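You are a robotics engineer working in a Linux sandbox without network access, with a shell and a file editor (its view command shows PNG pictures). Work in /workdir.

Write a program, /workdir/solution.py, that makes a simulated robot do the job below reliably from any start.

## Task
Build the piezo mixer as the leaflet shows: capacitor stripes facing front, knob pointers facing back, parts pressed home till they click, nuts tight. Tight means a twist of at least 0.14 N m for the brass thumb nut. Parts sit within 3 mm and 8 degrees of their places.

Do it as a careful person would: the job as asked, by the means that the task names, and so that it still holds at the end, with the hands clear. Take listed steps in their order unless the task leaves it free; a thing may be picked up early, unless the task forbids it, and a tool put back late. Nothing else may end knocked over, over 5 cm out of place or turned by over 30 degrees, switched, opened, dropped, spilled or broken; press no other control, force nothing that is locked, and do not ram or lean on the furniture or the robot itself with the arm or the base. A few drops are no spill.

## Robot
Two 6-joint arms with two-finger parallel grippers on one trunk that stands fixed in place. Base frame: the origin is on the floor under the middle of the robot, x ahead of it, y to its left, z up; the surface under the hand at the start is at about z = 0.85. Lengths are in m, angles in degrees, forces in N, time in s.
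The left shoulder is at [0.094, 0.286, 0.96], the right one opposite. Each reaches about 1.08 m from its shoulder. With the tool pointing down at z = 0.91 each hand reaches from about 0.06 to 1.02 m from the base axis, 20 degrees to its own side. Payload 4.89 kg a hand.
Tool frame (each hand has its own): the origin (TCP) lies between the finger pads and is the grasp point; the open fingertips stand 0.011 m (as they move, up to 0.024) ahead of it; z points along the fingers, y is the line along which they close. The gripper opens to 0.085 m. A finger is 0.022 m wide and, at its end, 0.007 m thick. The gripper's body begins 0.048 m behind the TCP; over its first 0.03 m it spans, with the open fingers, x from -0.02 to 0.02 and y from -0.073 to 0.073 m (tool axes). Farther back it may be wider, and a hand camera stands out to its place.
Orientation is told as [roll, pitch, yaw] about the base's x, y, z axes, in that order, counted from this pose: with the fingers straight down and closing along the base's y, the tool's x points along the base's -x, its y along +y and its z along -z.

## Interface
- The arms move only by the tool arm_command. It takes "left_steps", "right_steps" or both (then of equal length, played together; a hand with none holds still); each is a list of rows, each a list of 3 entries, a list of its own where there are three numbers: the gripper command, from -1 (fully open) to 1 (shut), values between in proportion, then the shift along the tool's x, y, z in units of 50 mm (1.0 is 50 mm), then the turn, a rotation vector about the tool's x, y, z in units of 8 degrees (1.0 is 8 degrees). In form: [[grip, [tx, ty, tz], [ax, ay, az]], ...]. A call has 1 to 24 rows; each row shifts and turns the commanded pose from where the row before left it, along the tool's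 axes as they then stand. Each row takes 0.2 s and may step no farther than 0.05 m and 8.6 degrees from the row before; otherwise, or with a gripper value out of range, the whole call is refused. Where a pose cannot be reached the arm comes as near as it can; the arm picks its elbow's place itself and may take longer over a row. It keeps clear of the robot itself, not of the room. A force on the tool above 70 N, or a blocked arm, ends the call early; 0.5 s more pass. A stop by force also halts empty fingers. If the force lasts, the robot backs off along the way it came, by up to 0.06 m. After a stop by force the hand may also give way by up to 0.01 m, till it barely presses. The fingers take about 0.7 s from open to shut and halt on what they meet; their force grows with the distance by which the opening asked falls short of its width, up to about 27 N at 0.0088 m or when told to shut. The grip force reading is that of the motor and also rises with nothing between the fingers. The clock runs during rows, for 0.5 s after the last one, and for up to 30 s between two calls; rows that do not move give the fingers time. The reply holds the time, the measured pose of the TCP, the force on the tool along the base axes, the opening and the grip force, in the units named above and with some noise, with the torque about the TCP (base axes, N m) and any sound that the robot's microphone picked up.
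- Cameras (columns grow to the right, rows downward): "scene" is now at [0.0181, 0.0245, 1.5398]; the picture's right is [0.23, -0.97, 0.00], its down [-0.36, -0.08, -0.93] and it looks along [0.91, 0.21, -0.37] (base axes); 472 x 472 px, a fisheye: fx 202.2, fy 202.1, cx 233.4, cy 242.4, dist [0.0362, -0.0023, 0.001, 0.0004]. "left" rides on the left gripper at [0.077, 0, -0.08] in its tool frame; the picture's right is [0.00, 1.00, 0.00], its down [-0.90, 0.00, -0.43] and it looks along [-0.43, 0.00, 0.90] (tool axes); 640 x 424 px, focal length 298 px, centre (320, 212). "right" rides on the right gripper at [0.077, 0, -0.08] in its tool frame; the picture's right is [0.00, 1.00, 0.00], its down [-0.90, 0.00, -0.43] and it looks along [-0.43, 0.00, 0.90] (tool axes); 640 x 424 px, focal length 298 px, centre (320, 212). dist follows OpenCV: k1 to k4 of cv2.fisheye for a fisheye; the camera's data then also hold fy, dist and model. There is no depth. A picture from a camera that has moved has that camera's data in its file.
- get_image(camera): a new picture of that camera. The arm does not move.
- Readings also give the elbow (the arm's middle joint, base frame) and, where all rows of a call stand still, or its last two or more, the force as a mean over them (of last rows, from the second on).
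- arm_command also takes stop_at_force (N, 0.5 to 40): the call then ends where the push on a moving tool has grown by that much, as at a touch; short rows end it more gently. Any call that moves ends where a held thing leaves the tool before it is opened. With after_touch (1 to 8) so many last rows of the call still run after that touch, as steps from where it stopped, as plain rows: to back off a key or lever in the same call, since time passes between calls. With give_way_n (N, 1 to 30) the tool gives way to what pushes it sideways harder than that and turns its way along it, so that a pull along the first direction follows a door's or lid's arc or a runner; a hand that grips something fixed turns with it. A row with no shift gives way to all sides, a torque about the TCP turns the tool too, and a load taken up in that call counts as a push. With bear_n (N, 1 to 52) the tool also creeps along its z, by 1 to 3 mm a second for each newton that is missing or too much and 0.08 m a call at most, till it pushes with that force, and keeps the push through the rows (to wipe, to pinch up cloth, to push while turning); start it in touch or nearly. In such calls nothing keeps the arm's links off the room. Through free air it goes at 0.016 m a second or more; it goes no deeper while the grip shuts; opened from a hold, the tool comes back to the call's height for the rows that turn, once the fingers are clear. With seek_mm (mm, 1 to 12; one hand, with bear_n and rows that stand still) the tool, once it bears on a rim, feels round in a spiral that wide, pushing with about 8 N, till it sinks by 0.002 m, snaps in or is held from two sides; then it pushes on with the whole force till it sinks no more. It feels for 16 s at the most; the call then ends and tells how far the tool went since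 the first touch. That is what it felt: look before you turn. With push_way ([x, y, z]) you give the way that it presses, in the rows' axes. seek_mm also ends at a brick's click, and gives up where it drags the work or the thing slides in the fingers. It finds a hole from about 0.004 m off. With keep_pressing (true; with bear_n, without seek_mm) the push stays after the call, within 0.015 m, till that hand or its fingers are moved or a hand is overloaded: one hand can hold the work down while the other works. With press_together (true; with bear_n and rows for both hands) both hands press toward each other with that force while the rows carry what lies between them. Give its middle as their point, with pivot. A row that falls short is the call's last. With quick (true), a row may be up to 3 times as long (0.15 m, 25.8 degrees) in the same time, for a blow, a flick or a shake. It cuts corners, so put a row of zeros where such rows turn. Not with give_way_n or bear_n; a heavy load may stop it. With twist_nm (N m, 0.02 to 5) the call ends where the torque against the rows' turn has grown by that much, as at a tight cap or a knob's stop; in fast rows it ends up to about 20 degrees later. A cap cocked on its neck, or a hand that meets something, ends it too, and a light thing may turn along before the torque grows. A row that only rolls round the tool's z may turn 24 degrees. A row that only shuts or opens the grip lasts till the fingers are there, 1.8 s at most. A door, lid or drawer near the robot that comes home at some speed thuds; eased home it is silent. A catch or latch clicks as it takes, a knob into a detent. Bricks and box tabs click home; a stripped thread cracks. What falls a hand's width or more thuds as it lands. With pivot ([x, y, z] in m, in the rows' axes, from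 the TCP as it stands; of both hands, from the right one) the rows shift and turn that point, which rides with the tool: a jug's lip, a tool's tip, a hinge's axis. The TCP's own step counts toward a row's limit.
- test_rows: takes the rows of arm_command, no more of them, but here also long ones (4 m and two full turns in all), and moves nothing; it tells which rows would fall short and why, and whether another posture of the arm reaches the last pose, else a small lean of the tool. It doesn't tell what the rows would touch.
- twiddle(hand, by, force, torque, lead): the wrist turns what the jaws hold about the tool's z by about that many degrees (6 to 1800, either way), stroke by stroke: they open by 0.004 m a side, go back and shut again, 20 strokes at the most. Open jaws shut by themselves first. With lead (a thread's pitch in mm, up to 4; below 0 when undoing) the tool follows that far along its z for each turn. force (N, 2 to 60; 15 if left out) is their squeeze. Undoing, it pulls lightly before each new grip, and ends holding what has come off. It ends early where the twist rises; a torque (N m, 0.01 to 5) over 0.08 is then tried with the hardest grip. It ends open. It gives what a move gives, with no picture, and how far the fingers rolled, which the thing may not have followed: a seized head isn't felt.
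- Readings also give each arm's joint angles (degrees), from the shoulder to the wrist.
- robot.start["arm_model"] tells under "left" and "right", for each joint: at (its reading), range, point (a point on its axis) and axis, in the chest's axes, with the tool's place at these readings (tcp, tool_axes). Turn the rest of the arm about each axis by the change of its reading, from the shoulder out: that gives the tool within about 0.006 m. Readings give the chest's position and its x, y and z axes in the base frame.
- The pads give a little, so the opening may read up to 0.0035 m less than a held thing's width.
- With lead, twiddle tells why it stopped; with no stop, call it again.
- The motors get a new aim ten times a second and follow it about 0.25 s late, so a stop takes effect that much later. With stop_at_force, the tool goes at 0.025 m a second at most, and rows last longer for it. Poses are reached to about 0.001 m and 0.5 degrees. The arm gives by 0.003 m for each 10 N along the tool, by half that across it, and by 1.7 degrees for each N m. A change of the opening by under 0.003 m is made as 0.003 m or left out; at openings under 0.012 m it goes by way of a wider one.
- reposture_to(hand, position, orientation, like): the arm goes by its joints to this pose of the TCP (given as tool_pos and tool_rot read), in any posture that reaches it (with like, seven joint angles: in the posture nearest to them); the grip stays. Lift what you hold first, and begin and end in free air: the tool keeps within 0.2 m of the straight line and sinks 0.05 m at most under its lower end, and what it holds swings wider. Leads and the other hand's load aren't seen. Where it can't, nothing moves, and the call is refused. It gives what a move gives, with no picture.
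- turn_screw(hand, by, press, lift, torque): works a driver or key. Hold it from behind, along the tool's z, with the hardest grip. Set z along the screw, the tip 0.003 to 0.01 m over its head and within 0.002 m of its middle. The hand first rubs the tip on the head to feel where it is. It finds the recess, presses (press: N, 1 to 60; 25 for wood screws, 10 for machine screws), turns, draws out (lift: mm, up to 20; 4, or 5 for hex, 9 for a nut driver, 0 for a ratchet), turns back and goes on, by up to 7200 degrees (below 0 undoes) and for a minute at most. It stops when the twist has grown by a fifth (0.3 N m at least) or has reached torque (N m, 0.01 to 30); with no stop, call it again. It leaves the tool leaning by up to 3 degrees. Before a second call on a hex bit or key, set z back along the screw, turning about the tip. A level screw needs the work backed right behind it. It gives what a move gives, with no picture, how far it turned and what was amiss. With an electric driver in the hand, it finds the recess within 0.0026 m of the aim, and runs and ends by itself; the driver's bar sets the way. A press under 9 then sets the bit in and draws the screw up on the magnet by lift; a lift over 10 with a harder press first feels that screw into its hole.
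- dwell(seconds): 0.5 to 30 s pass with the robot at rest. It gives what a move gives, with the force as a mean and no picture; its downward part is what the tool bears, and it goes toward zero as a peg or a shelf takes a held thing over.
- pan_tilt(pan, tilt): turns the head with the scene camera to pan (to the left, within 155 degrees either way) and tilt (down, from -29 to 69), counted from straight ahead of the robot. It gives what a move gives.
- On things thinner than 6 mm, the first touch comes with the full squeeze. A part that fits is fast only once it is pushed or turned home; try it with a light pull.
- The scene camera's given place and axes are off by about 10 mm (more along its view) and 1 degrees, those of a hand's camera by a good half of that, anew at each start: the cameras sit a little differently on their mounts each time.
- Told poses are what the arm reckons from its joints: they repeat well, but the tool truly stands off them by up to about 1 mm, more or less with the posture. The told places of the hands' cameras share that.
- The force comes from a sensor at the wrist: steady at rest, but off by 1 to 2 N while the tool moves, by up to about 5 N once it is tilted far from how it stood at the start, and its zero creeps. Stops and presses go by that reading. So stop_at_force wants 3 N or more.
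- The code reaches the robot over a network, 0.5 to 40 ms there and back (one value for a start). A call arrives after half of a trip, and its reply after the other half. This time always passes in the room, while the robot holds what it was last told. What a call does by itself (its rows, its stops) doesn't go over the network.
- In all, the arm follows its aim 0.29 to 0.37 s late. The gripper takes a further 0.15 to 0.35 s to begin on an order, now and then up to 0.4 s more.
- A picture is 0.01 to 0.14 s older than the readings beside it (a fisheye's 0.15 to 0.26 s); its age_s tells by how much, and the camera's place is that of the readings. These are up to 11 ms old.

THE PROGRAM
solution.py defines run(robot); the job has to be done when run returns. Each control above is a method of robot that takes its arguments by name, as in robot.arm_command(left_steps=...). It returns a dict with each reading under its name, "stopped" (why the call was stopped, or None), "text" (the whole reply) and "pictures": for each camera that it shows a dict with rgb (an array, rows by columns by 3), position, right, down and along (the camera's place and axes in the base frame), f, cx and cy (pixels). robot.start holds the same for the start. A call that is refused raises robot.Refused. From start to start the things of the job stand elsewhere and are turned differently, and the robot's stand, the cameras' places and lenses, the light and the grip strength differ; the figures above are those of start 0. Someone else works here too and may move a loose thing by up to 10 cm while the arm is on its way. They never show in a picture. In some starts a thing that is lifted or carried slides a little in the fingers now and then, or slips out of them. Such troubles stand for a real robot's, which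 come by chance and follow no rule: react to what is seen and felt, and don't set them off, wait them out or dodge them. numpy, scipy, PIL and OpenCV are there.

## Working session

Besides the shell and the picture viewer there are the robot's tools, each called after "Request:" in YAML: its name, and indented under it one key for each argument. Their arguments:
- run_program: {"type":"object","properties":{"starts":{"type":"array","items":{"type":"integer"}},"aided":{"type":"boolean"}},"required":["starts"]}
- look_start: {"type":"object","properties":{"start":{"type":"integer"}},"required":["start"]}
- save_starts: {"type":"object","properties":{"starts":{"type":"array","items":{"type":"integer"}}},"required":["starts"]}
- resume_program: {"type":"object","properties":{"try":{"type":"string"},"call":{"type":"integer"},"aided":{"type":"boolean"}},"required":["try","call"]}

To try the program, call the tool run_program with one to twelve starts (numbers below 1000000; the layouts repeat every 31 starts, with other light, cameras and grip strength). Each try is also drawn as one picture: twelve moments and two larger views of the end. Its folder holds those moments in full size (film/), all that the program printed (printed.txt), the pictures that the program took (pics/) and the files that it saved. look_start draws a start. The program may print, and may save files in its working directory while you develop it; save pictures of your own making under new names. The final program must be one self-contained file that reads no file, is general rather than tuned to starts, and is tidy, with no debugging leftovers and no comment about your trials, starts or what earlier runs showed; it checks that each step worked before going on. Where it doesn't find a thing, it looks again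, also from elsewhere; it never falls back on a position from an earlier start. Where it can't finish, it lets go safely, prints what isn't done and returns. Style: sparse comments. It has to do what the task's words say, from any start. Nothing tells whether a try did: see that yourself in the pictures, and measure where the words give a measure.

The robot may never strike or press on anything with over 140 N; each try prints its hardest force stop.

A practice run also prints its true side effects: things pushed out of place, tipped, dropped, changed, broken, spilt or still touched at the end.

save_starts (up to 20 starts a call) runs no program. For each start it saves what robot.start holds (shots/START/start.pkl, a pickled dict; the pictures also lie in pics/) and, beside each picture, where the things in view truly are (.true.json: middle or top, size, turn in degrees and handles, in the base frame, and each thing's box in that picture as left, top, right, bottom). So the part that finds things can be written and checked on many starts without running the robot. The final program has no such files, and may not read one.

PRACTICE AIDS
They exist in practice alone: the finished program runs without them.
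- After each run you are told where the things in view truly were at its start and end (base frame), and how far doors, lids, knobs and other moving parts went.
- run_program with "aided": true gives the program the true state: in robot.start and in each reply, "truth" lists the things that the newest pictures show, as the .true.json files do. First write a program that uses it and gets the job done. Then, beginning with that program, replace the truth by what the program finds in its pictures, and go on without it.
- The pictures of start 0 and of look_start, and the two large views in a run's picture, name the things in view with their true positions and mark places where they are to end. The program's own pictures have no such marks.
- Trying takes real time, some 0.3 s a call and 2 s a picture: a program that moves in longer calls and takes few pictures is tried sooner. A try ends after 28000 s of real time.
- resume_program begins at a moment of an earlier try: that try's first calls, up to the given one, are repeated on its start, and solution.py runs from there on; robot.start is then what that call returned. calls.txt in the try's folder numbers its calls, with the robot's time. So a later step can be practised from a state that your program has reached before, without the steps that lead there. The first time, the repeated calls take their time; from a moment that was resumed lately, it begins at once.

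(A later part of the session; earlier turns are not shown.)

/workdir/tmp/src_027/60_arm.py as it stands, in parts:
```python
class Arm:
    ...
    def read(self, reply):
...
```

Request:
run_program:
  starts: [110,111,112,113,114,115,116,117,118,119,120,121]

```text
start 110: the program ran to its end; ended at 1472 s after 741 calls; force stops 0; side effects: none; picture: runs/027_start110/film.png
truly, at the start (base frame, m): mixer chassis middle [0.626, 0.215, 0.887], turned 18.0 degrees; mixer panel middle [0.873, 0.156, 0.872], turned -89.0 degrees; block battery middle [0.788, 0.563, 0.859], turned 1.0 degrees; purple capacitor middle [0.728, 0.459, 0.873], turned -91.0 degrees; purple capacitor middle [0.727, 0.363, 0.873], turned -91.0 degrees; orange output module middle [0.942, 0.514, 0.862], turned -46.0 degrees; red channel card middle [0.898, 0.454, 0.856], turned 97.0 degrees; yellow channel card middle [0.811, 0.515, 0.856], turned -122.0 degrees; green channel card middle [0.873, 0.39, 0.856], turned 9.0 degrees; blue channel card middle [0.582, 0.39, 0.856], turned 96.0 degrees; brass thumb nut middle [0.618, 0.007, 0.855], turned -59.0 degrees; brass thumb nut middle [0.674, 0.037, 0.855], turned -84.0 degrees; brass thumb nut middle [0.702, -0.05, 0.855], turned -122.0 degrees; red level knob middle [0.75, -0.065, 0.858], turned 178.0 degrees; yellow level knob middle [0.884, -0.004, 0.858], turned -151.0 degrees; green level knob middle [0.833, -0.035, 0.858], turned -73.0 degrees
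truly, at the end (base frame, m): mixer chassis middle [0.625, 0.216, 0.887], turned 18.0 degrees; mixer panel middle [0.626, 0.216, 0.92], turned 18.0 degrees; brass thumb nut middle [0.756, 0.194, 0.917], turned 95.0 degrees; brass thumb nut middle [0.717, 0.312, 0.917], turned 103.0 degrees; brass thumb nut middle [0.534, 0.12, 0.917], turned 49.0 degrees; red level knob middle [0.564, 0.147, 0.921], turned 19.0 degrees; yellow level knob middle [0.598, 0.158, 0.921], turned 18.0 degrees; green level knob middle [0.632, 0.17, 0.921], turned 18.0 degrees; blue level knob middle [0.666, 0.181, 0.921], turned 18.0 degrees; large black knob middle [0.707, 0.205, 0.921], turned 17.0 degrees; sponge middle [0.7, -0.43, 0.866]; sprung tester contact middle [0.69, -0.545, 0.868], slid to -0.0 (shut 0.0, open 0.003)
truly, parts that move: bottom left small parts cabinet drawer slides from 0 (shut) to 125 (open) mm: 0 at the start, 0 to 0 on the way, 0 at the end; middle left small parts cabinet drawer slides from 0 (shut) to 125 (open) mm: 0 at the start, 0 to 0 on the way, 0 at the end; top left small parts cabinet drawer slides from 0 (shut) to 125 (open) mm: 0 at the start, 0 to 0 on the way, 0 at the end; middle middle small parts cabinet drawer slides from 0 (shut) to 125 (open) mm: 0 at the start, 0 to 0 on the way, 0 at the end; sprung tester contact slides from 0 (shut) to 3 (open) mm: -0 at the start, -0 to -0 on the way, -0 at the end

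start 111: the program ran to its end; ended at 1365 s after 705 calls; force stops 0; side effects: none; picture: runs/027_start111/film.png
truly, at the start (base frame, m): mixer chassis middle [0.727, 0.193, 0.887], turned -91.0 degrees; mixer panel middle [0.898, 0.175, 0.872], turned -90.0 degrees; block battery middle [0.509, 0.416, 0.859], turned -146.0 degrees; purple capacitor middle [0.741, 0.478, 0.873], turned -88.0 degrees; purple capacitor middle [0.744, 0.382, 0.873], turned -88.0 degrees; orange output module middle [0.533, 0.219, 0.862], turned 124.0 degrees; red channel card middle [0.582, 0.439, 0.856], turned 3.0 degrees; yellow channel card middle [0.653, 0.523, 0.856], turned 64.0 degrees; green channel card middle [0.574, 0.276, 0.856], turned 179.0 degrees; blue channel card middle [0.906, 0.441, 0.856], turned -88.0 degrees; brass thumb nut middle [0.69, -0.027, 0.855], turned -109.0 degrees; brass thumb nut middle [0.633, -0.062, 0.855], turned -113.0 degrees; brass thumb nut middle [0.698, 0.021, 0.855], turned 170.0 degrees; brass thumb nut middle [0.725, -0.096, 0.855], turned 47.0 degrees; red level knob middle [0.899, -0.058, 0.858], turned -73.0 degrees; yellow level knob middle [0.876, -0.014, 0.858], turned -175.0 degrees
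truly, at the end (base frame, m): mixer chassis middle [0.726, 0.191, 0.887], turned -91.0 degrees; mixer panel middle [0.726, 0.19, 0.92], turned -91.0 degrees; brass thumb nut middle [0.661, 0.075, 0.917], turned -6.0 degrees; brass thumb nut middle [0.791, 0.306, 0.917], turned -54.0 degrees; green level knob middle [0.68, 0.2, 0.921], turned -89.0 degrees; blue level knob middle [0.679, 0.164, 0.921], turned -92.0 degrees; sponge middle [0.7, -0.43, 0.866]; sprung tester contact middle [0.69, -0.545, 0.868], slid to -0.0 (shut 0.0, open 0.003)
truly, parts that move: middle middle small parts cabinet drawer slides from 0 (shut) to 125 (open) mm: 0 at the start, 0 to 0 on the way, 0 at the end; bottom left small parts cabinet drawer slides from 0 (shut) to 125 (open) mm: 0 at the start, 0 to 0 on the way, 0 at the end; sprung tester contact slides from 0 (shut) to 3 (open) mm: -0 at the start, -0 to -0 on the way, -0 at the end

start 112: the program ran to its end; ended at 1323 s after 684 calls; force stops 0; side effects: none; picture: runs/027_start112/film.png
truly, at the start (base frame, m): mixer chassis middle [0.57, 0.275, 0.887], turned -90.0 degrees; mixer panel middle [0.745, 0.274, 0.872], turned -92.0 degrees; block battery middle [0.721, 0.451, 0.859], turned -92.0 degrees; purple capacitor middle [0.569, 0.568, 0.873], turned -90.0 degrees; purple capacitor middle [0.474, 0.442, 0.861], turned 88.0 degrees; orange output module middle [0.802, 0.532, 0.862], turned -140.0 degrees; red channel card middle [0.437, 0.292, 0.856], turned 163.0 degrees; yellow channel card middle [0.726, 0.525, 0.856], turned 10.0 degrees; green channel card middle [0.653, 0.634, 0.856], turned 136.0 degrees; blue channel card middle [0.498, 0.518, 0.856], turned 68.0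 degrees; brass thumb nut middle [0.457, 0.115, 0.855], turned 46.0 degrees; brass thumb nut middle [0.521, 0.057, 0.855], turned -78.0 degrees; brass thumb nut middle [0.588, 0.118, 0.855], turned -91.0 degrees; brass thumb nut middle [0.519, -0.012, 0.855], turned -165.0 degrees; red level knob middle [0.764, 0.112, 0.858], turned -82.0 degrees; yellow level knob middle [0.703, 0.071, 0.858], turned -162.0 degrees
truly, at the end (base frame, m): mixer chassis middle [0.569, 0.275, 0.887], turned -90.0 degrees; mixer panel middle [0.569, 0.275, 0.92], turned -89.0 degrees; brass thumb nut middle [0.508, 0.158, 0.917], turned 157.0 degrees; brass thumb nut middle [0.632, 0.158, 0.917], turned 30.0 degrees; red level knob middle [0.523, 0.355, 0.921], turned -89.0 degrees; yellow level knob middle [0.523, 0.319, 0.921], turned -87.0 degrees; green level knob middle [0.523, 0.283, 0.921], turned -91.0 degrees; blue level knob middle [0.523, 0.247, 0.921], turned -91.0 degrees; large black knob middle [0.534, 0.201, 0.921], turned -90.0 degrees; sprung tester contact middle [0.54, -0.445, 0.868], slid to -0.0 (shut 0.0, open 0.003); sponge middle [0.55, -0.33, 0.866]; battery tester middle [0.56, -0.47, 0.861], turned -90.0 degrees; grey scrap tray middle [0.675, -0.44, 0.862], turned -90.0 degrees; white battery cell middle [0.665, -0.258, 0.859], turned 0.0 degrees; blue parts tray middle [0.665, -0.24, 0.861], turned -90.0 degrees; purple battery cell middle [0.665, -0.228, 0.859], turned 0.0 degrees
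truly, parts that move: middle left small parts cabinet drawer slides from 0 (shut) to 125 (open) mm: 0 at the start, 0 to 0 on the way, 0 at the end; bottom left small parts cabinet drawer slides from 0 (shut) to 125 (open) mm: 0 at the start, 0 to 0 on the way, 0 at the end; sprung tester contact slides from 0 (shut) to 3 (open) mm: -0 at the start, -0 to -0 on the way, -0 at the end

start 113: the program ran to its end; ended at 1325 s after 665 calls; force stops 0; side effects: none; picture: runs/027_start113/film.png
truly, at the start (base frame, m): mixer chassis middle [0.663, 0.22, 0.887], turned -1.0 degrees; mixer panel middle [0.895, 0.269, 0.872], turned -90.0 degrees; block battery middle [0.594, 0.58, 0.859], turned 83.0 degrees; purple capacitor middle [0.824, 0.541, 0.873], turned -73.0 degrees; purple capacitor middle [0.686, 0.436, 0.861], turned 95.0 degrees; orange output module middle [0.7, 0.5, 0.862], turned -88.0 degrees; red channel card middle [0.687, 0.631, 0.856], turned -148.0 degrees; yellow channel card middle [0.91, 0.63, 0.856], turned -157.0 degrees; green channel card middle [0.636, 0.354, 0.856], turned -131.0 degrees; blue channel card middle [0.565, 0.367, 0.856], turned -137.0 degrees; brass thumb nut middle [0.663, 0.105, 0.855], turned -65.0 degrees; brass thumb nut middle [0.635, 0.061, 0.855], turned -108.0 degrees; brass thumb nut middle [0.772, 0.103, 0.855], turned -82.0 degrees; brass thumb nut middle [0.719, 0.089, 0.855], turned 94.0 degrees; red level knob middle [0.896, 0.033, 0.858], turned -26.0 degrees; yellow level knob middle [0.836, 0.043, 0.858], turned 22.0 degrees
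truly, at the end (base frame, m): mixer chassis middle [0.663, 0.22, 0.887], turned -1.0 degrees; mixer panel middle [0.663, 0.22, 0.92], turned -1.0 degrees; brass thumb nut middle [0.545, 0.161, 0.917], turned -14.0 degrees; brass thumb nut middle [0.779, 0.156, 0.917], turned 77.0 degrees; brass thumb nut middle [0.781, 0.28, 0.917], turned -52.0 degrees; red level knob middle [0.582, 0.176, 0.921], turned -1.0 degrees; yellow level knob middle [0.618, 0.175, 0.921], turned 3.0 degrees; green level knob middle [0.654, 0.175, 0.921], turned -2.0 degrees; blue level knob middle [0.69, 0.174, 0.921], turned -2.0 degrees; large black knob middle [0.736, 0.183, 0.921], turned 0.0 degrees; sprung tester contact middle [0.69, -0.445, 0.868], slid to -0.0 (shut 0.0, open 0.003); sponge middle [0.7, -0.33, 0.866]; battery tester middle [0.71, -0.47, 0.861], turned -90.0 degrees
truly, parts that move: middle left small parts cabinet drawer slides from 0 (shut) to 125 (open) mm: 0 at the start, 0 to 0 on the way, 0 at the end; bottom left small parts cabinet drawer slides from 0 (shut) to 125 (open) mm: 0 at the start, 0 to 0 on the way, 0 at the end; top left small parts cabinet drawer slides from 0 (shut) to 125 (open) mm: 0 at the start, 0 to 0 on the way, 0 at the end; sprung tester contact slides from 0 (shut) to 3 (open) mm: -0 at the start, -0 to -0 on the way, -0 at the end

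start 114: the program ran to its end; ended at 1321 s after 697 calls; force stops 0; side effects: none; picture: runs/027_start114/film.png
truly, at the start (base frame, m): mixer chassis middle [0.779, 0.183, 0.887], turned -90.0 degrees; mixer panel middle [0.948, 0.175, 0.872], turned -90.0 degrees; block battery middle [0.973, 0.455, 0.859], turned 49.0 degrees; purple capacitor middle [0.763, 0.461, 0.873], turned -98.0 degrees; purple capacitor middle [0.749, 0.366, 0.873], turned -98.0 degrees; orange output module middle [0.912, 0.415, 0.862], turned 156.0 degrees; yellow channel card middle [0.906, 0.345, 0.856], turned -47.0 degrees; green channel card middle [0.58, 0.225, 0.856], turned -112.0 degrees; blue channel card middle [0.988, 0.368, 0.856], turned 56.0 degrees; brass thumb nut middle [0.651, 0.093, 0.855], turned -56.0 degrees; brass thumb nut middle [0.742, -0.053, 0.855], turned 77.0 degrees; brass thumb nut middle [0.808, -0.021, 0.855], turned -77.0 degrees; brass thumb nut middle [0.752, -0.103, 0.855], turned -79.0 degrees; red level knob middle [0.987, -0.025, 0.858], turned -84.0 degrees; yellow level knob middle [0.807, -0.063, 0.858], turned 168.0 degrees; green level knob middle [0.861, -0.028, 0.858], turned -90.0 degrees
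truly, at the end (base frame, m): mixer chassis middle [0.777, 0.183, 0.887], turned -90.0 degrees; mixer panel middle [0.778, 0.183, 0.92], turned -90.0 degrees; brass thumb nut middle [0.839, 0.3, 0.917], turned 101.0 degrees; brass thumb nut middle [0.84, 0.066, 0.917], turned -111.0 degrees; brass thumb nut middle [0.715, 0.3, 0.917], turned 56.0 degrees; red level knob middle [0.731, 0.263, 0.921], turned -90.0 degrees; yellow level knob middle [0.731, 0.227, 0.921], turned -92.0 degrees; green level knob middle [0.731, 0.191, 0.921], turned -88.0 degrees; blue level knob middle [0.731, 0.155, 0.921], turned -90.0 degrees; large black knob middle [0.742, 0.109, 0.921], turned -90.0 degrees
truly, parts that move: middle middle small parts cabinet drawer slides from 0 (shut) to 125 (open) mm: 0 at the start, 0 to 0 on the way, 0 at the end; bottom middle small parts cabinet drawer slides from 0 (shut) to 125 (open) mm: 0 at the start, 0 to 0 on the way, 0 at the end; bottom left small parts cabinet drawer slides from 0 (shut) to 125 (open) mm: 0 at the start, 0 to 0 on the way, 0 at the end

start 115: the program ran to its end; ended at 1272 s after 658 calls; force stops 0; side effects: none; picture: runs/027_start115/film.png
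truly, at the start (base frame, m): mixer chassis middle [0.648, 0.181, 0.887], turned -114.0 degrees; mixer panel middle [0.879, 0.166, 0.872], turned -96.0 degrees; block battery middle [0.876, 0.467, 0.859], turned -81.0 degrees; purple capacitor middle [0.727, 0.464, 0.873], turned -88.0 degrees; purple capacitor middle [0.73, 0.369, 0.873], turned -88.0 degrees; orange output module middle [0.952, 0.355, 0.862], turned 18.0 degrees; red channel card middle [0.757, 0.548, 0.856], turned -17.0 degrees; yellow channel card middle [0.628, 0.465, 0.856], turned -30.0 degrees; green channel card middle [0.667, 0.371, 0.856], turned -91.0 degrees; blue channel card middle [0.581, 0.372, 0.856], turned -170.0 degrees; brass thumb nut middle [0.595, -0.026, 0.855], turned -96.0 degrees; brass thumb nut middle [0.674, -0.057, 0.855], turned -102.0 degrees; brass thumb nut middle [0.759, -0.011, 0.855], turned -64.0 degrees; brass thumb nut middle [0.626, -0.067, 0.855], turned -96.0 degrees; red level knob middle [0.688, -0.127, 0.858], turned -55.0 degrees; yellow level knob middle [0.801, -0.064, 0.858], turned 4.0 degrees
truly, at the end (base frame, m): mixer chassis middle [0.646, 0.181, 0.887], turned -114.0 degrees; mixer panel middle [0.647, 0.18, 0.92], turned -114.0 degrees; brass thumb nut middle [0.655, 0.049, 0.917], turned 92.0 degrees; brass thumb nut middle [0.751, 0.262, 0.917], turned 72.0 degrees; brass thumb nut middle [0.638, 0.313, 0.917], turned 68.0 degrees; red level knob middle [0.637, 0.273, 0.921], turned -115.0 degrees; sponge middle [0.7, -0.43, 0.866]
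truly, parts that move: bottom left small parts cabinet drawer slides from 0 (shut) to 125 (open) mm: 0 at the start, 0 to 0 on the way, 0 at the end; middle left small parts cabinet drawer slides from 0 (shut) to 125 (open) mm: 0 at the start, 0 to 0 on the way, 0 at the end; top left small parts cabinet drawer slides from 0 (shut) to 125 (open) mm: 0 at the start, 0 to 0 on the way, 0 at the end; middle middle small parts cabinet drawer slides from 0 (shut) to 125 (open) mm: 0 at the start, 0 to 0 on the way, 0 at the end; bottom middle small parts cabinet drawer slides from 0 (shut) to 125 (open) mm: 0 at the start, 0 to 0 on the way, 0 at the end

start 116: the program ran to its end; ended at 1307 s after 662 calls; force stops 0; side effects: none; picture: runs/027_start116/film.png
truly, at the start (base frame, m): mixer chassis middle [0.661, 0.198, 0.887], turned 180.0 degrees; mixer panel middle [0.909, 0.264, 0.872], turned 95.0 degrees; purple capacitor middle [0.766, 0.606, 0.873], turned -90.0 degrees; purple capacitor middle [0.766, 0.51, 0.873], turned -90.0 degrees; red channel card middle [0.781, 0.359, 0.856], turned 179.0 degrees; yellow channel card middle [0.889, 0.577, 0.856], turned 163.0 degrees; green channel card middle [0.576, 0.428, 0.856], turned 61.0 degrees; brass thumb nut middle [0.666, 0.084, 0.855], turned -164.0 degrees; brass thumb nut middle [0.616, 0.038, 0.855], turned -115.0 degrees; brass thumb nut middle [0.763, 0.088, 0.855], turned -114.0 degrees; brass thumb nut middle [0.686, 0.01, 0.855], turned -106.0 degrees; red level knob middle [0.727, 0.023, 0.858], turned -44.0 degrees; yellow level knob middle [0.969, 0.075, 0.858], turned 118.0 degrees; green level knob middle [0.821, 0.028, 0.858], turned -64.0 degrees; blue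 level knob middle [0.856, -0.032, 0.858], turned 11.0 degrees; large black knob middle [0.913, 0.008, 0.858], turned -105.0 degrees
truly, at the end (base frame, m): mixer chassis middle [0.659, 0.198, 0.887], turned 180.0 degrees; mixer panel middle [0.66, 0.198, 0.92], turned 180.0 degrees; brass thumb nut middle [0.542, 0.136, 0.917], turned 26.0 degrees; brass thumb nut middle [0.776, 0.135, 0.917], turned 102.0 degrees; brass thumb nut middle [0.543, 0.26, 0.917], turned 19.0 degrees; red level knob middle [0.74, 0.244, 0.921], turned -179.0 degrees; yellow level knob middle [0.704, 0.244, 0.921], turned -180.0 degrees; green level knob middle [0.668, 0.244, 0.921], turned 179.0 degrees; blue level knob middle [0.632, 0.244, 0.921], turned 178.0 degrees; large black knob middle [0.586, 0.234, 0.921], turned 179.0 degrees
truly, parts that move: middle left small parts cabinet drawer slides from 0 (shut) to 125 (open) mm: 0 at the start, 0 to 0 on the way, 0 at the end; bottom left small parts cabinet drawer slides from 0 (shut) to 125 (open) mm: 0 at the start, 0 to 0 on the way, 0 at the end; top left small parts cabinet drawer slides from 0 (shut) to 125 (open) mm: 0 at the start, 0 to 0 on the way, 0 at the end; middle middle small parts cabinet drawer slides from 0 (shut) to 125 (open) mm: 0 at the start, 0 to 0 on the way, 0 at the end; bottom middle small parts cabinet drawer slides from 0 (shut) to 125 (open) mm: 0 at the start, 0 to 0 on the way, 0 at the end

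start 117: the program ran to its end; ended at 1308 s after 643 calls; force stops 0; side effects: none; picture: runs/027_start117/film.png
truly, at the start (base frame, m): mixer chassis middle [0.624, 0.165, 0.887], turned -94.0 degrees; mixer panel middle [0.898, 0.175, 0.872], turned -90.0 degrees; block battery middle [0.904, 0.349, 0.859], turned -115.0 degrees; purple capacitor middle [0.693, 0.44, 0.873], turned -86.0 degrees; purple capacitor middle [0.7, 0.345, 0.873], turned -86.0 degrees; orange output module middle [0.498, 0.404, 0.862], turned -74.0 degrees; red channel card middle [0.918, 0.505, 0.856], turned 172.0 degrees; yellow channel card middle [0.916, 0.433, 0.856], turned 54.0 degrees; green channel card middle [0.788, 0.172, 0.856], turned -174.0 degrees; blue channel card middle [0.688, 0.552, 0.856], turned -106.0 degrees; brass thumb nut middle [0.766, 0.084, 0.855], turned -101.0 degrees; brass thumb nut middle [0.599, -0.08, 0.855], turned -101.0 degrees; brass thumb nut middle [0.784, 0.036, 0.855], turned 164.0 degrees; brass thumb nut middle [0.663, -0.082, 0.855], turned -138.0 degrees; red level knob middle [0.744, -0.074, 0.858], turned -86.0 degrees; yellow level knob middle [0.759, -0.016, 0.858], turned -126.0 degrees
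truly, at the end (base frame, m): mixer chassis middle [0.623, 0.165, 0.887], turned -94.0 degrees; mixer panel middle [0.624, 0.166, 0.92], turned -95.0 degrees; brass thumb nut middle [0.694, 0.277, 0.917], turned 56.0 degrees; brass thumb nut middle [0.676, 0.044, 0.917], turned 7.0 degrees; brass thumb nut middle [0.57, 0.287, 0.917], turned -49.0 degrees; red level knob middle [0.583, 0.249, 0.921], turned -93.0 degrees; yellow level knob middle [0.581, 0.213, 0.921], turned -96.0 degrees; green level knob middle [0.578, 0.177, 0.921], turned -92.0 degrees; sponge middle [0.7, -0.43, 0.866]
truly, parts that move: bottom left small parts cabinet drawer slides from 0 (shut) to 125 (open) mm: 0 at the start, 0 to 0 on the way, 0 at the end; middle left small parts cabinet drawer slides from 0 (shut) to 125 (open) mm: 0 at the start, 0 to 0 on the way, 0 at the end; top left small parts cabinet drawer slides from 0 (shut) to 125 (open) mm: 0 at the start, 0 to 0 on the way, 0 at the end

start 118: the program ran to its end; ended at 1360 s after 687 calls; force stops 0; side effects: none; picture: runs/027_start118/film.png
truly, at the start (base frame, m): mixer chassis middle [0.67, 0.287, 0.887], turned -169.0 degrees; mixer panel middle [0.923, 0.269, 0.872], turned -99.0 degrees; block battery middle [1.037, 0.523, 0.859], turned 11.0 degrees; purple capacitor middle [0.769, 0.568, 0.873], turned -90.0 degrees; purple capacitor middle [0.769, 0.472, 0.873], turned -90.0 degrees; orange output module middle [0.921, 0.452, 0.862], turned -102.0 degrees; red channel card middle [0.923, 0.526, 0.856], turned 79.0 degrees; yellow channel card middle [0.643, 0.438, 0.856], turned 140.0 degrees; green channel card middle [0.714, 0.454, 0.856], turned 4.0 degrees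; blue channel card middle [0.682, 0.518, 0.856], turned -88.0 degrees; brass thumb nut middle [0.775, 0.131, 0.855], turned -84.0 degrees; brass thumb nut middle [0.622, 0.071, 0.855], turned 120.0 degrees; brass thumb nut middle [0.714, 0.07, 0.855], turned -105.0 degrees; brass thumb nut middle [0.689, 0.12, 0.855], turned -101.0 degrees; red level knob middle [0.764, 0.04, 0.858], turned -11.0 degrees; yellow level knob middle [0.847, 0.006, 0.858], turned 174.0 degrees
truly, at the end (base frame, m): mixer chassis middle [0.669, 0.288, 0.887], turned -169.0 degrees; mixer panel middle [0.67, 0.288, 0.92], turned -169.0 degrees; brass thumb nut middle [0.772, 0.371, 0.917], turned 151.0 degrees; brass thumb nut middle [0.542, 0.326, 0.917], turned 59.0 degrees; red level knob middle [0.739, 0.348, 0.921], turned -168.0 degrees; yellow level knob middle [0.704, 0.341, 0.921], turned -170.0 degrees; green level knob middle [0.668, 0.334, 0.921], turned -171.0 degrees; blue level knob middle [0.633, 0.327, 0.921], turned -171.0 degrees; large black knob middle [0.59, 0.309, 0.921], turned -170.0 degrees
truly, parts that move: bottom left small parts cabinet drawer slides from 0 (shut) to 125 (open) mm: 0 at the start, 0 to 0 on the way, 0 at the end; bottom middle small parts cabinet drawer slides from 0 (shut) to 125 (open) mm: 0 at the start, 0 to 0 on the way, 0 at the end; middle middle small parts cabinet drawer slides from 0 (shut) to 125 (open) mm: 0 at the start, 0 to 0 on the way, 0 at the end

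start 119: the program ran to its end; ended at 1314 s after 656 calls; force stops 0; side effects: none; picture: runs/027_start119/film.png
truly, at the start (base frame, m): mixer chassis middle [0.617, 0.232, 0.887], turned -76.0 degrees; mixer panel middle [0.888, 0.215, 0.872], turned -85.0 degrees; block battery middle [0.922, 0.394, 0.859], turned -178.0 degrees; purple capacitor middle [0.747, 0.516, 0.873], turned -88.0 degrees; purple capacitor middle [0.75, 0.42, 0.873], turned -88.0 degrees; orange output module middle [0.593, 0.436, 0.862], turned 101.0 degrees; red channel card middle [0.632, 0.508, 0.856], turned 134.0 degrees; yellow channel card middle [0.704, 0.61, 0.856], turned -45.0 degrees; green channel card middle [0.765, 0.345, 0.856], turned 166.0 degrees; blue channel card middle [0.888, 0.585, 0.856], turned 15.0 degrees; brass thumb nut middle [0.773, 0.167, 0.855], turned -115.0 degrees; brass thumb nut middle [0.688, 0.014, 0.855], turned -99.0 degrees; brass thumb nut middle [0.753, 0.114, 0.855], turned -60.0 degrees; brass thumb nut middle [0.693, -0.042, 0.855], turned -6.0 degrees; red level knob middle [0.955, 0.047, 0.858], turned -74.0 degrees; yellow level knob middle [0.765, 0.069, 0.858], turned -154.0 degrees
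truly, at the end (base frame, m): mixer chassis middle [0.614, 0.233, 0.887], turned -76.0 degrees; mixer panel middle [0.614, 0.233, 0.92], turned -76.0 degrees; brass thumb nut middle [0.702, 0.134, 0.917], turned 41.0 degrees; brass thumb nut middle [0.582, 0.104, 0.917], turned 79.0 degrees; red level knob middle [0.551, 0.299, 0.921], turned -75.0 degrees; yellow level knob middle [0.559, 0.264, 0.921], turned -76.0 degrees; green level knob middle [0.568, 0.23, 0.921], turned -78.0 degrees; blue level knob middle [0.576, 0.195, 0.921], turned -76.0 degrees; sponge middle [0.7, -0.38, 0.866]; battery tester middle [0.71, -0.52, 0.861], turned -90.0 degrees
truly, parts that move: middle left small parts cabinet drawer slides from 0 (shut) to 125 (open) mm: 0 at the start, 0 to 0 on the way, 0 at the end; bottom left small parts cabinet drawer slides from 0 (shut) to 125 (open) mm: 0 at the start, 0 to 0 on the way, 0 at the end; top left small parts cabinet drawer slides from 0 (shut) to 125 (open) mm: 0 at the start, 0 to 0 on the way, 0 at the end; middle middle small parts cabinet drawer slides from 0 (shut) to 125 (open) mm: 0 at the start, 0 to 0 on the way, 0 at the end; bottom middle small parts cabinet drawer slides from 0 (shut) to 125 (open) mm: 0 at the start, 0 to 0 on the way, 0 at the end

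start 120: the program ran to its end; ended at 1293 s after 660 calls; force stops 0; side effects: none; picture: runs/027_start120/film.png
truly, at the start (base frame, m): mixer chassis middle [0.46, 0.186, 0.887], turned -103.0 degrees; mixer panel middle [0.748, 0.175, 0.872], turned -90.0 degrees; block battery middle [0.483, 0.409, 0.859], turned 164.0 degrees; purple capacitor middle [0.65, 0.47, 0.873], turned -112.0 degrees; purple capacitor middle [0.614, 0.381, 0.873], turned -112.0 degrees; orange output module middle [0.621, 0.293, 0.862], turned -103.0 degrees; red channel card middle [0.568, 0.462, 0.856], turned -51.0 degrees; yellow channel card middle [0.631, 0.185, 0.856], turned -4.0 degrees; blue channel card middle [0.803, 0.501, 0.856], turned 96.0 degrees; brass thumb nut middle [0.502, 0.002, 0.855], turned -163.0 degrees; brass thumb nut middle [0.435, -0.033, 0.855], turned -106.0 degrees; brass thumb nut middle [0.629, -0.005, 0.855], turned -2.0 degrees; brass thumb nut middle [0.561, -0.081, 0.855], turned -105.0 degrees; red level knob middle [0.6, 0.038, 0.858], turned -45.0 degrees; yellow level knob middle [0.608, -0.06, 0.858], turned 163.0 degrees; green level knob middle [0.706, -0.023, 0.858], turned 169.0 degrees
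truly, at the end (base frame, m): mixer chassis middle [0.459, 0.186, 0.887], turned -102.0 degrees; mixer panel middle [0.459, 0.186, 0.92], turned -102.0 degrees; brass thumb nut middle [0.373, 0.085, 0.917], turned 146.0 degrees; brass thumb nut middle [0.494, 0.058, 0.917], turned 65.0 degrees; red level knob middle [0.431, 0.274, 0.921], turned -103.0 degrees; yellow level knob middle [0.423, 0.239, 0.921], turned -101.0 degrees; green level knob middle [0.416, 0.204, 0.921], turned -102.0 degrees; blue level knob middle [0.408, 0.168, 0.921], turned -101.0 degrees; large black knob middle [0.408, 0.121, 0.921], turned -100.0 degrees; sponge middle [0.55, -0.43, 0.866]; battery tester middle [0.56, -0.57, 0.861], turned -90.0 degrees; white battery cell middle [0.665, -0.358, 0.859], turned 0.0 degrees; purple battery cell middle [0.665, -0.328, 0.859], turned 0.0 degrees; blue parts tray middle [0.665, -0.34, 0.861], turned -90.0 degrees; green battery cell middle [0.665, -0.298, 0.859], turned 0.0 degrees; grey scrap tray middle [0.675, -0.54, 0.862], turned -90.0 degrees
truly, parts that move: middle left small parts cabinet drawer slides from 0 (shut) to 125 (open) mm: 0 at the start, 0 to 0 on the way, 0 at the end; bottom left small parts cabinet drawer slides from 0 (shut) to 125 (open) mm: 0 at the start, 0 to 0 on the way, 0 at the end; top left small parts cabinet drawer slides from 0 (shut) to 125 (open) mm: 0 at the start, 0 to 0 on the way, 0 at the end

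start 121: the program ran to its end; ended at 1364 s after 711 calls; force stops 0; side effects: none; picture: runs/027_start121/film.png
truly, at the start (base frame, m): mixer chassis middle [0.761, 0.174, 0.887], turned -88.0 degrees; mixer panel middle [0.948, 0.175, 0.872], turned -90.0 degrees; block battery middle [0.941, 0.524, 0.859], turned 57.0 degrees; purple capacitor middle [0.774, 0.459, 0.873], turned -93.0 degrees; purple capacitor middle [0.769, 0.363, 0.873], turned -93.0 degrees; red channel card middle [0.581, 0.23, 0.856], turned 37.0 degrees; yellow channel card middle [0.995, 0.36, 0.856], turned -171.0 degrees; green channel card middle [0.932, 0.376, 0.856], turned -113.0 degrees; blue channel card middle [0.58, 0.43, 0.856], turned 168.0 degrees; brass thumb nut middle [0.674, -0.026, 0.855], turned -104.0 degrees; brass thumb nut middle [0.646, -0.091, 0.855], turned -56.0 degrees; brass thumb nut middle [0.734, -0.015, 0.855], turned -61.0 degrees; brass thumb nut middle [0.817, -0.049, 0.855], turned -115.0 degrees; red level knob middle [0.917, -0.065, 0.858], turned -68.0 degrees; yellow level knob middle [0.926, -0.007, 0.858], turned -167.0 degrees; green level knob middle [0.827, 0.002, 0.858], turned -82.0 degrees
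truly, at the end (base frame, m): mixer chassis middle [0.758, 0.173, 0.887], turned -87.0 degrees; mixer panel middle [0.758, 0.173, 0.92], turned -87.0 degrees; brass thumb nut middle [0.702, 0.053, 0.917], turned 150.0 degrees; brass thumb nut middle [0.826, 0.06, 0.917], turned 135.0 degrees; yellow level knob middle [0.709, 0.215, 0.921], turned -87.0 degrees; green level knob middle [0.711, 0.179, 0.921], turned -86.0 degrees; blue level knob middle [0.713, 0.143, 0.921], turned -86.0 degrees; large black knob middle [0.726, 0.098, 0.921], turned -87.0 degrees
truly, parts that move: middle left small parts cabinet drawer slides from 0 (shut) to 125 (open) mm: 0 at the start, 0 to 0 on the way, 0 at the end; bottom left small parts cabinet drawer slides from 0 (shut) to 125 (open) mm: 0 at the start, 0 to 0 on the way, 0 at the end; middle middle small parts cabinet drawer slides from 0 (shut) to 125 (open) mm: 0 at the start, 0 to 0 on the way, 0 at the end; bottom middle small parts cabinet drawer slides from 0 (shut) to 125 (open) mm: 0 at the start, 0 to 0 on the way, 0 at the end
```

```bash
cd /workdir; for d in runs/027_start*; do echo "$d: $(wc -c < $d/printed.txt) $(head -c 300 $d/printed.txt)"; done; ls runs/027_start110 runs/027_start110/film; head -5 runs/027_start110/calls.txt | cut -c1-200; grep -c twiddle runs/027_*/calls.txt; ls runs/027_start110/pics | tail -4
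```

```text
runs/027_start110: 0 
runs/027_start111: 0 
runs/027_start112: 0 
runs/027_start113: 0 
runs/027_start114: 0 
runs/027_start115: 0 
runs/027_start116: 0 
runs/027_start117: 0 
runs/027_start118: 0 
runs/027_start119: 0 
runs/027_start120: 0 
runs/027_start121: 0 
runs/027_start110:
calls.txt
film
film.png
pics
printed.txt
solution.py

runs/027_start110/film:
00_0s.png
01_63s.png
02_100s.png
03_165s.png
04_255s.png
05_362s.png
06_462s.png
07_635s.png
08_880s.png
09_1090s.png
10_1278s.png
11_1472s.png
1 6.2 s arm_command
2 6.2 s get_image
3 8.7 s arm_command
4 8.8 s get_image
5 10.3 s arm_command
runs/027_start110/calls.txt:4
runs/027_start111/calls.txt:4
runs/027_start112/calls.txt:4
runs/027_start113/calls.txt:4
runs/027_start114/calls.txt:4
runs/027_start115/calls.txt:4
runs/027_start116/calls.txt:4
runs/027_start117/calls.txt:4
runs/027_start118/calls.txt:4
runs/027_start119/calls.txt:4
runs/027_start120/calls.txt:4
runs/027_start121/calls.txt:4
787_left.json
787_left.png
795_left.json
795_left.png
```

View /workdir/runs/027_start115/film.png

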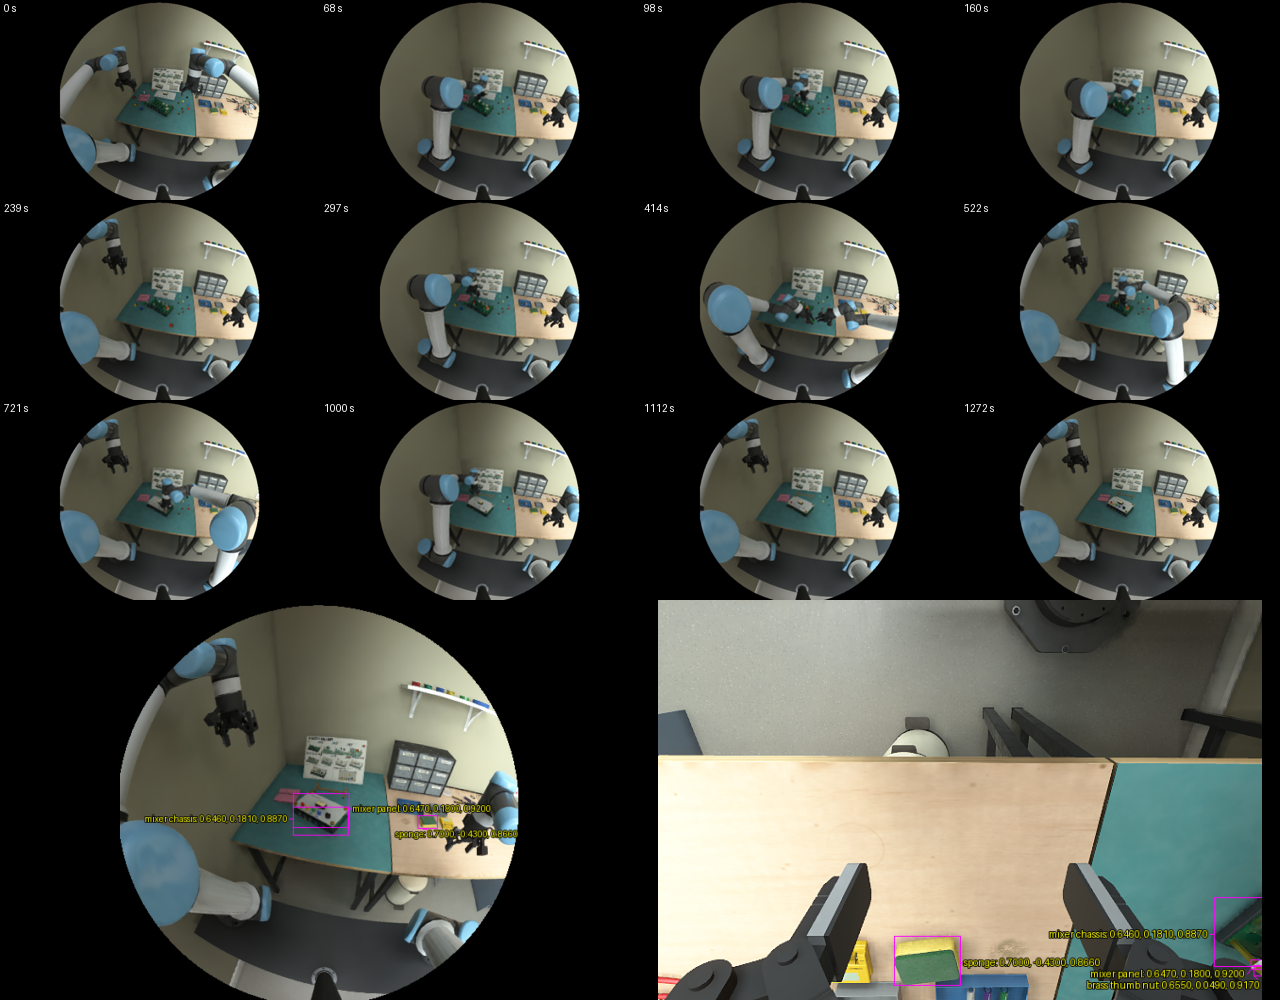

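```bash
cd /workdir && export OMP_NUM_THREADS=1 PYTHONPATH=/workdir:$PYTHONPATH; cat > tmp/endm.py <<'EOF'
import sys,glob,cv2,numpy as np
ims=[]
for d in sorted(glob.glob(f'/workdir/runs/{sys.argv[1]}_start*')):
    p=sorted(glob.glob(d+'/pics/*_left.png')+glob.glob(d+'/pics/*_right.png'),key=lambda f:int(f.split('/')[-1].split('_')[0]))
    im=cv2.imread(p[-1]);im=cv2.resize(im,(480,318));cv2.putText(im,d[-3:],(4,20),0,.7,(0,255,255),2);ims.append(im)
while len(ims)%3: ims.append(0*ims[0])
cv2.imwrite('/workdir/tmp/a.png',np.vstack([np.hstack(ims[i:i+3]) for i in range(0,len(ims),3)]))
EOF
python tmp/endm.py 027; ls runs/027_start110/pics | head -12; cat runs/027_start110/pics/795_left.json | head -c 700; sed -n 10,30p runs/027_start110/calls.txt
```

```text
000_left.json
000_left.png
000_right.json
000_right.png
000_scene.json
000_scene.png
003_right.json
003_right.png
005_right.json
005_right.png
007_right.json
007_right.png
{"position": [0.764, 0.1255, 1.0242], "right": [-0.8075, -0.5899, -0.0001], "down": [-0.4539, 0.6213, 0.6387], "along": [-0.3767, 0.5159, -0.7695], "f": 297.8, "cx": 320.0, "cy": 212.0, "age_s": 0.08}10 16.9 s arm_command
11 16.9 s get_image
12 18.5 s arm_command
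13 18.5 s get_image
14 52.3 s arm_command
15 52.4 s get_image
16 55.6 s arm_command
17 55.7 s get_image
18 57.5 s arm_command
19 59.0 s arm_command
20 61.0 s arm_command
21 62.5 s arm_command
22 66.9 s arm_command
23 70.8 s arm_command
24 73.7 s arm_command
25 75.0 s arm_command
26 76.7 s arm_command
27 78.2 s arm_command
28 78.3 s get_image
29 83.2 s arm_command
30 83.3 s get_image
```

View /workdir/tmp/a.png

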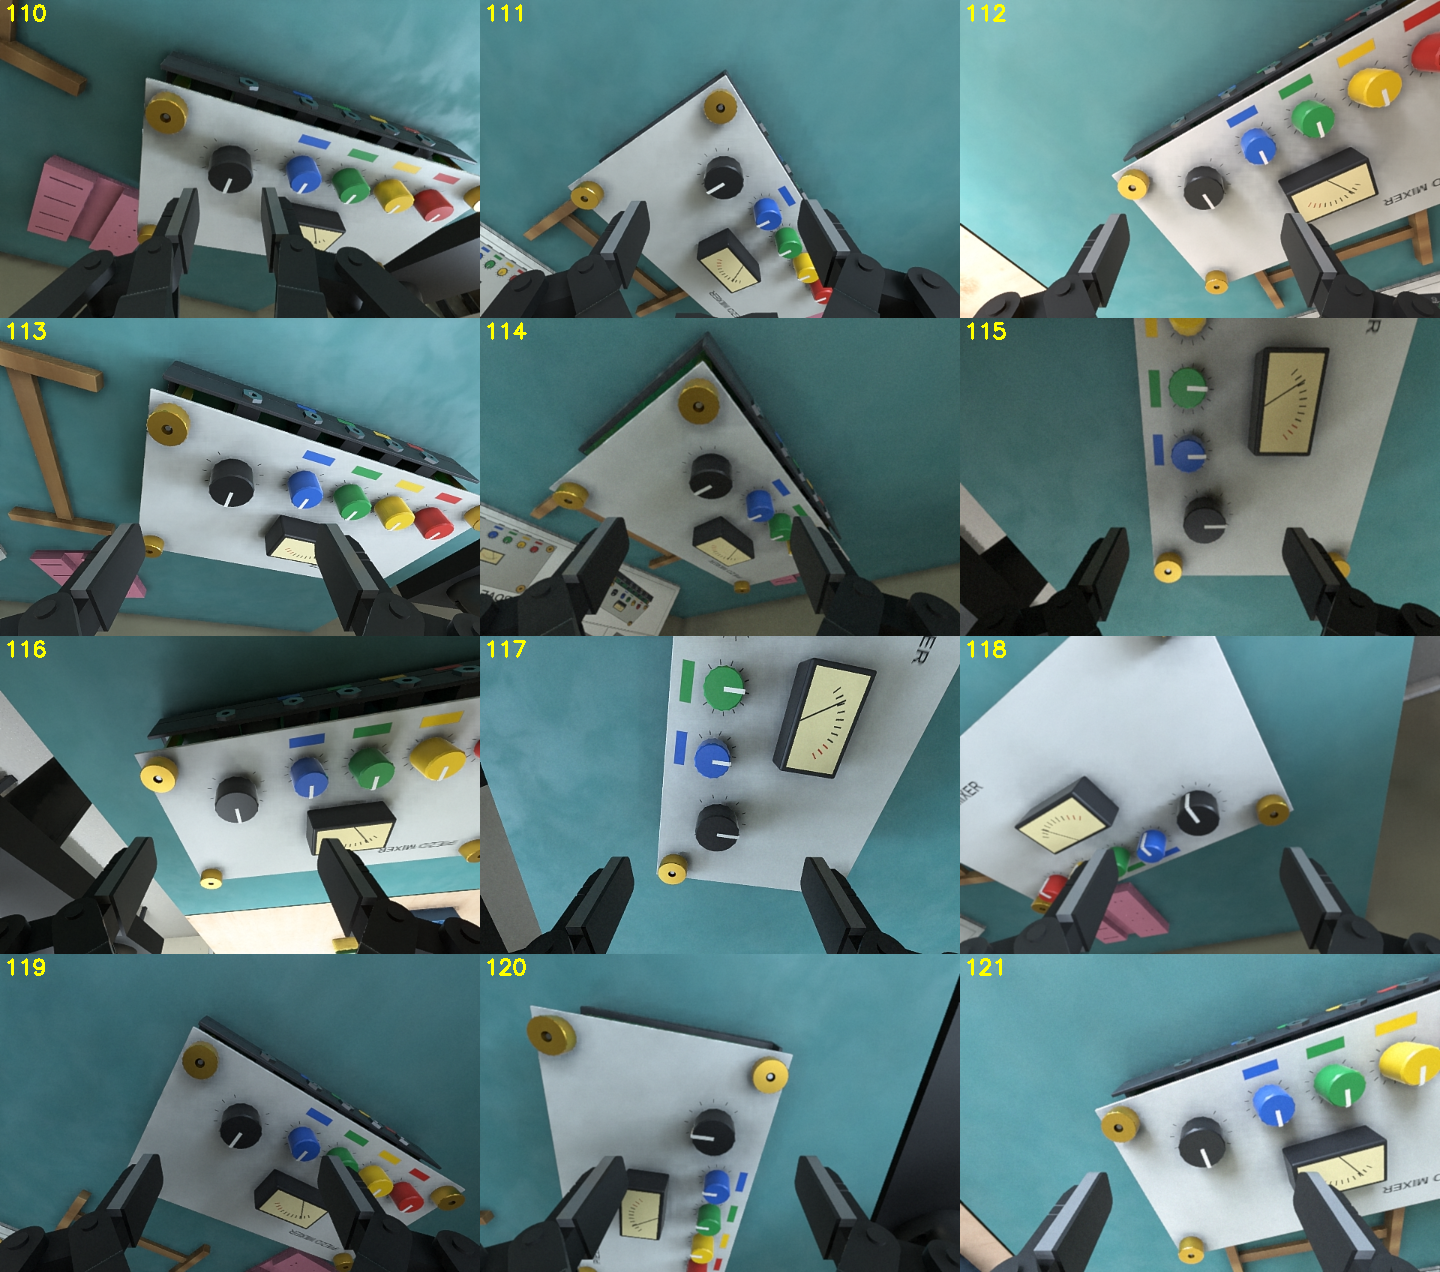

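```bash
cd /workdir && export OMP_NUM_THREADS=1 PYTHONPATH=/workdir:$PYTHONPATH; cat > tmp/inm.py <<'EOF'
import sys,glob,cv2,numpy as np
ims=[]
for d in sorted(glob.glob(f'/workdir/runs/{sys.argv[1]}_start*')):
    p=sorted(glob.glob(d+'/pics/*_left.png')+glob.glob(d+'/pics/*_right.png'),key=lambda f:int(f.split('/')[-1].split('_')[0]))
    fr=[]
    for f in p:
        h=cv2.cvtColor(cv2.imread(f,cv2.IMREAD_REDUCED_COLOR_4),cv2.COLOR_BGR2HSV)
        fr.append((((h[...,0]>50)&(h[...,0]<78)&(h[...,1]>110)).mean(),((h[...,1]<45)&(h[...,2]>110)).mean()))
    fr=np.array(fr);k=np.flatnonzero((fr[:,0]>0.035)&(fr[:,1]<0.05))[-1]
    im=cv2.imread(p[k]);im=np.uint8(255*(im/255)**0.75);im=cv2.resize(im,(560,371));cv2.putText(im,d[-3:]+' '+p[k].split('/')[-1],(4,20),0,.7,(0,255,255),2);ims.append(im)
while len(ims)%3: ims.append(0*ims[0])
cv2.imwrite('/workdir/tmp/a.png',np.vstack([np.hstack(ims[i:i+3]) for i in range(0,len(ims),3)]))
EOF
python tmp/inm.py 027
```

```text
(no output)
```

View /workdir/tmp/a.png

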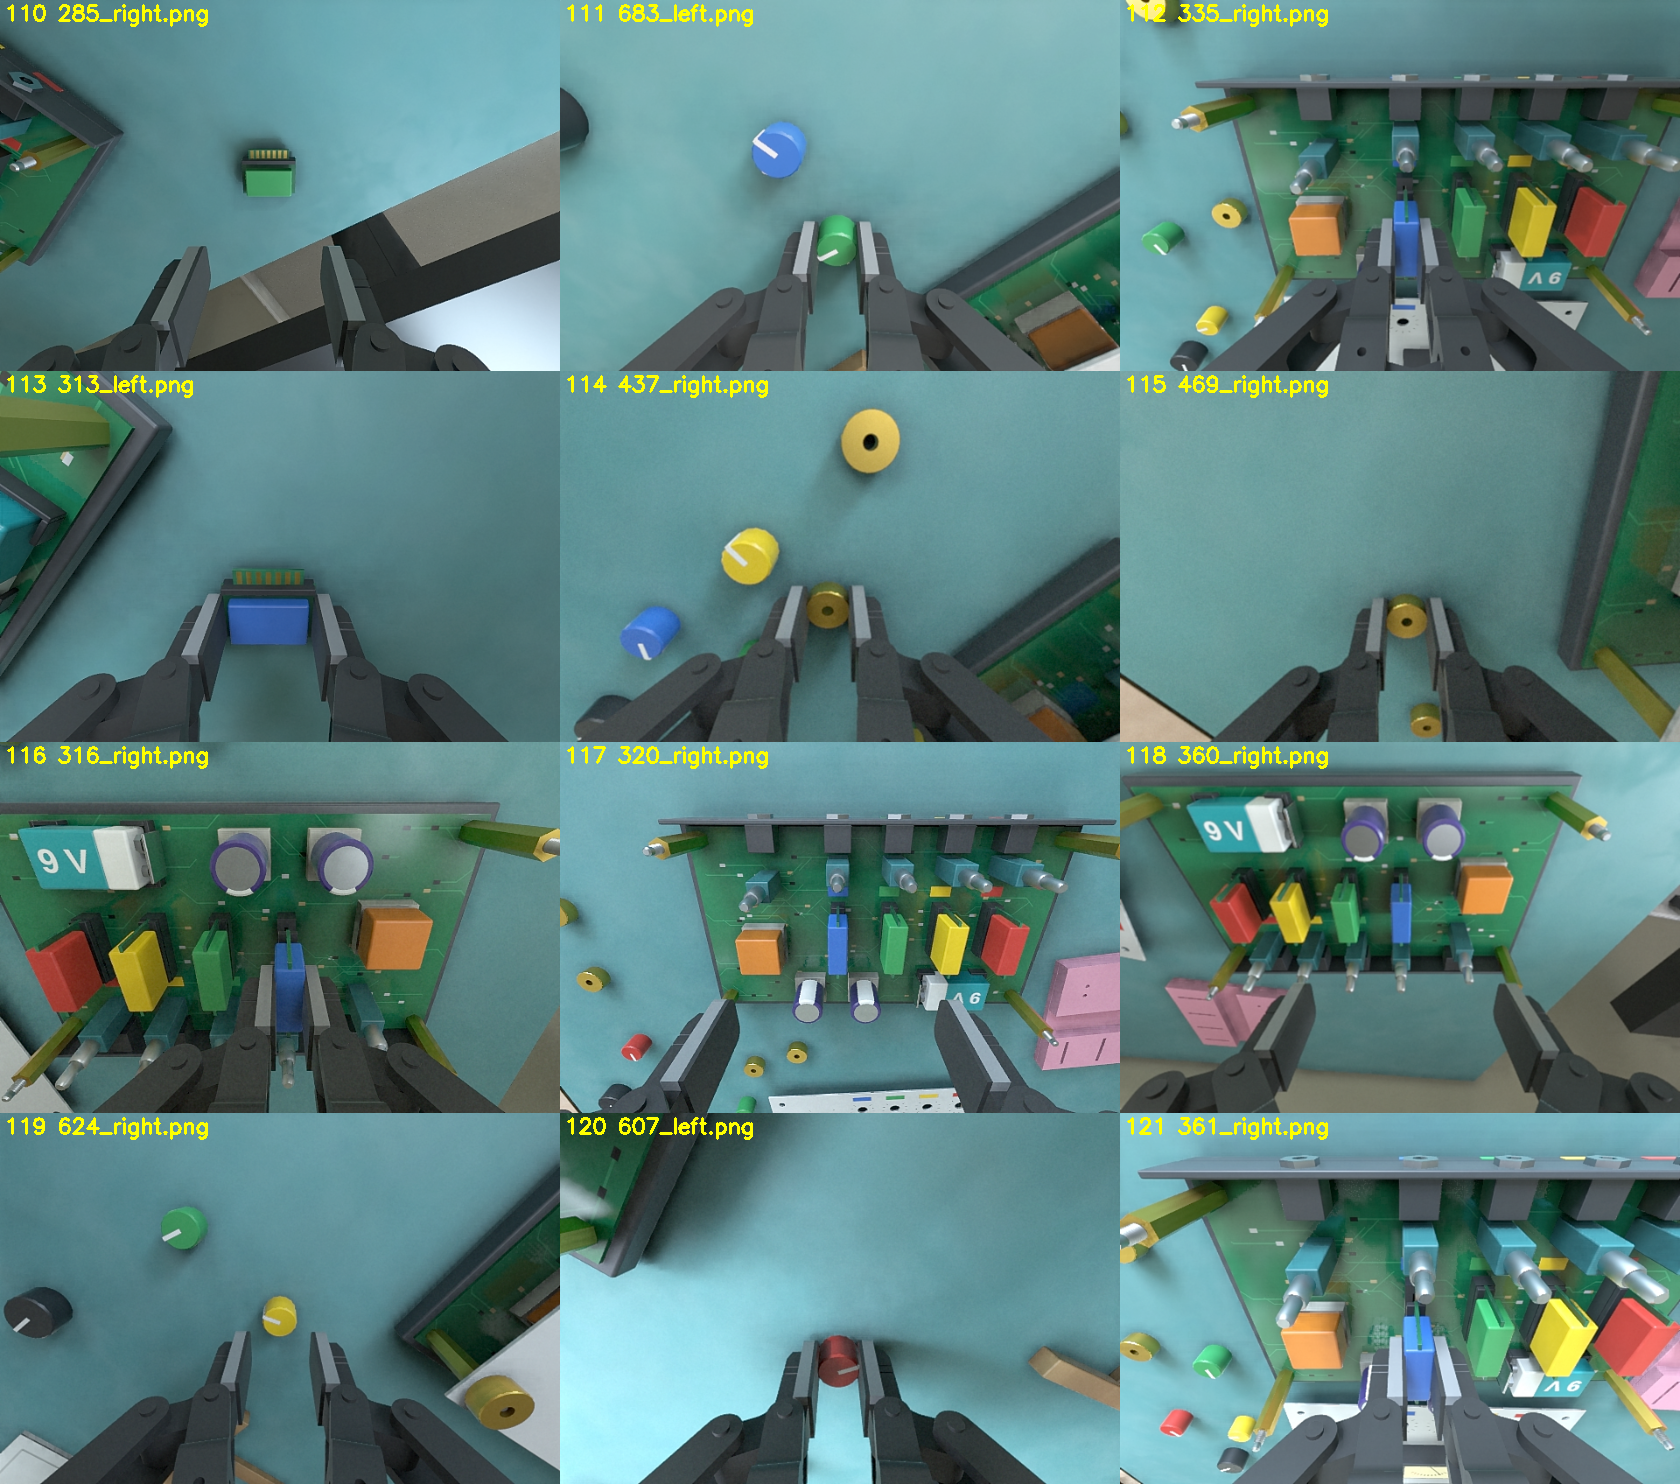

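```bash
cd /workdir && export OMP_NUM_THREADS=1 PYTHONPATH=/workdir:$PYTHONPATH; python - <<'EOF'
s=open('tmp/inm.py').read()
s=s.replace("((h[...,1]<45)&(h[...,2]>110)).mean()))","((h[...,0]>8)&(h[...,0]<19)&(h[...,1]>120)).mean(),((h[...,0]>104)&(h[...,0]<118)&(h[...,1]>130)).mean(),((h[...,0]>120)&(h[...,0]<145)&(h[...,1]>70)).mean()))")
s=s.replace("k=np.flatnonzero((fr[:,0]>0.035)&(fr[:,1]<0.05))[-1]","c=np.flatnonzero((fr[:,0]>0.06)&(fr[:,1]>0.003)&(fr[:,2]>0.002));k=c[-1];c=c[c>k-3];k=c[np.argmax(fr[c,3])]")
open('tmp/inm.py','w').write(s)
EOF
python tmp/inm.py 027
```

```text
(no output)
```

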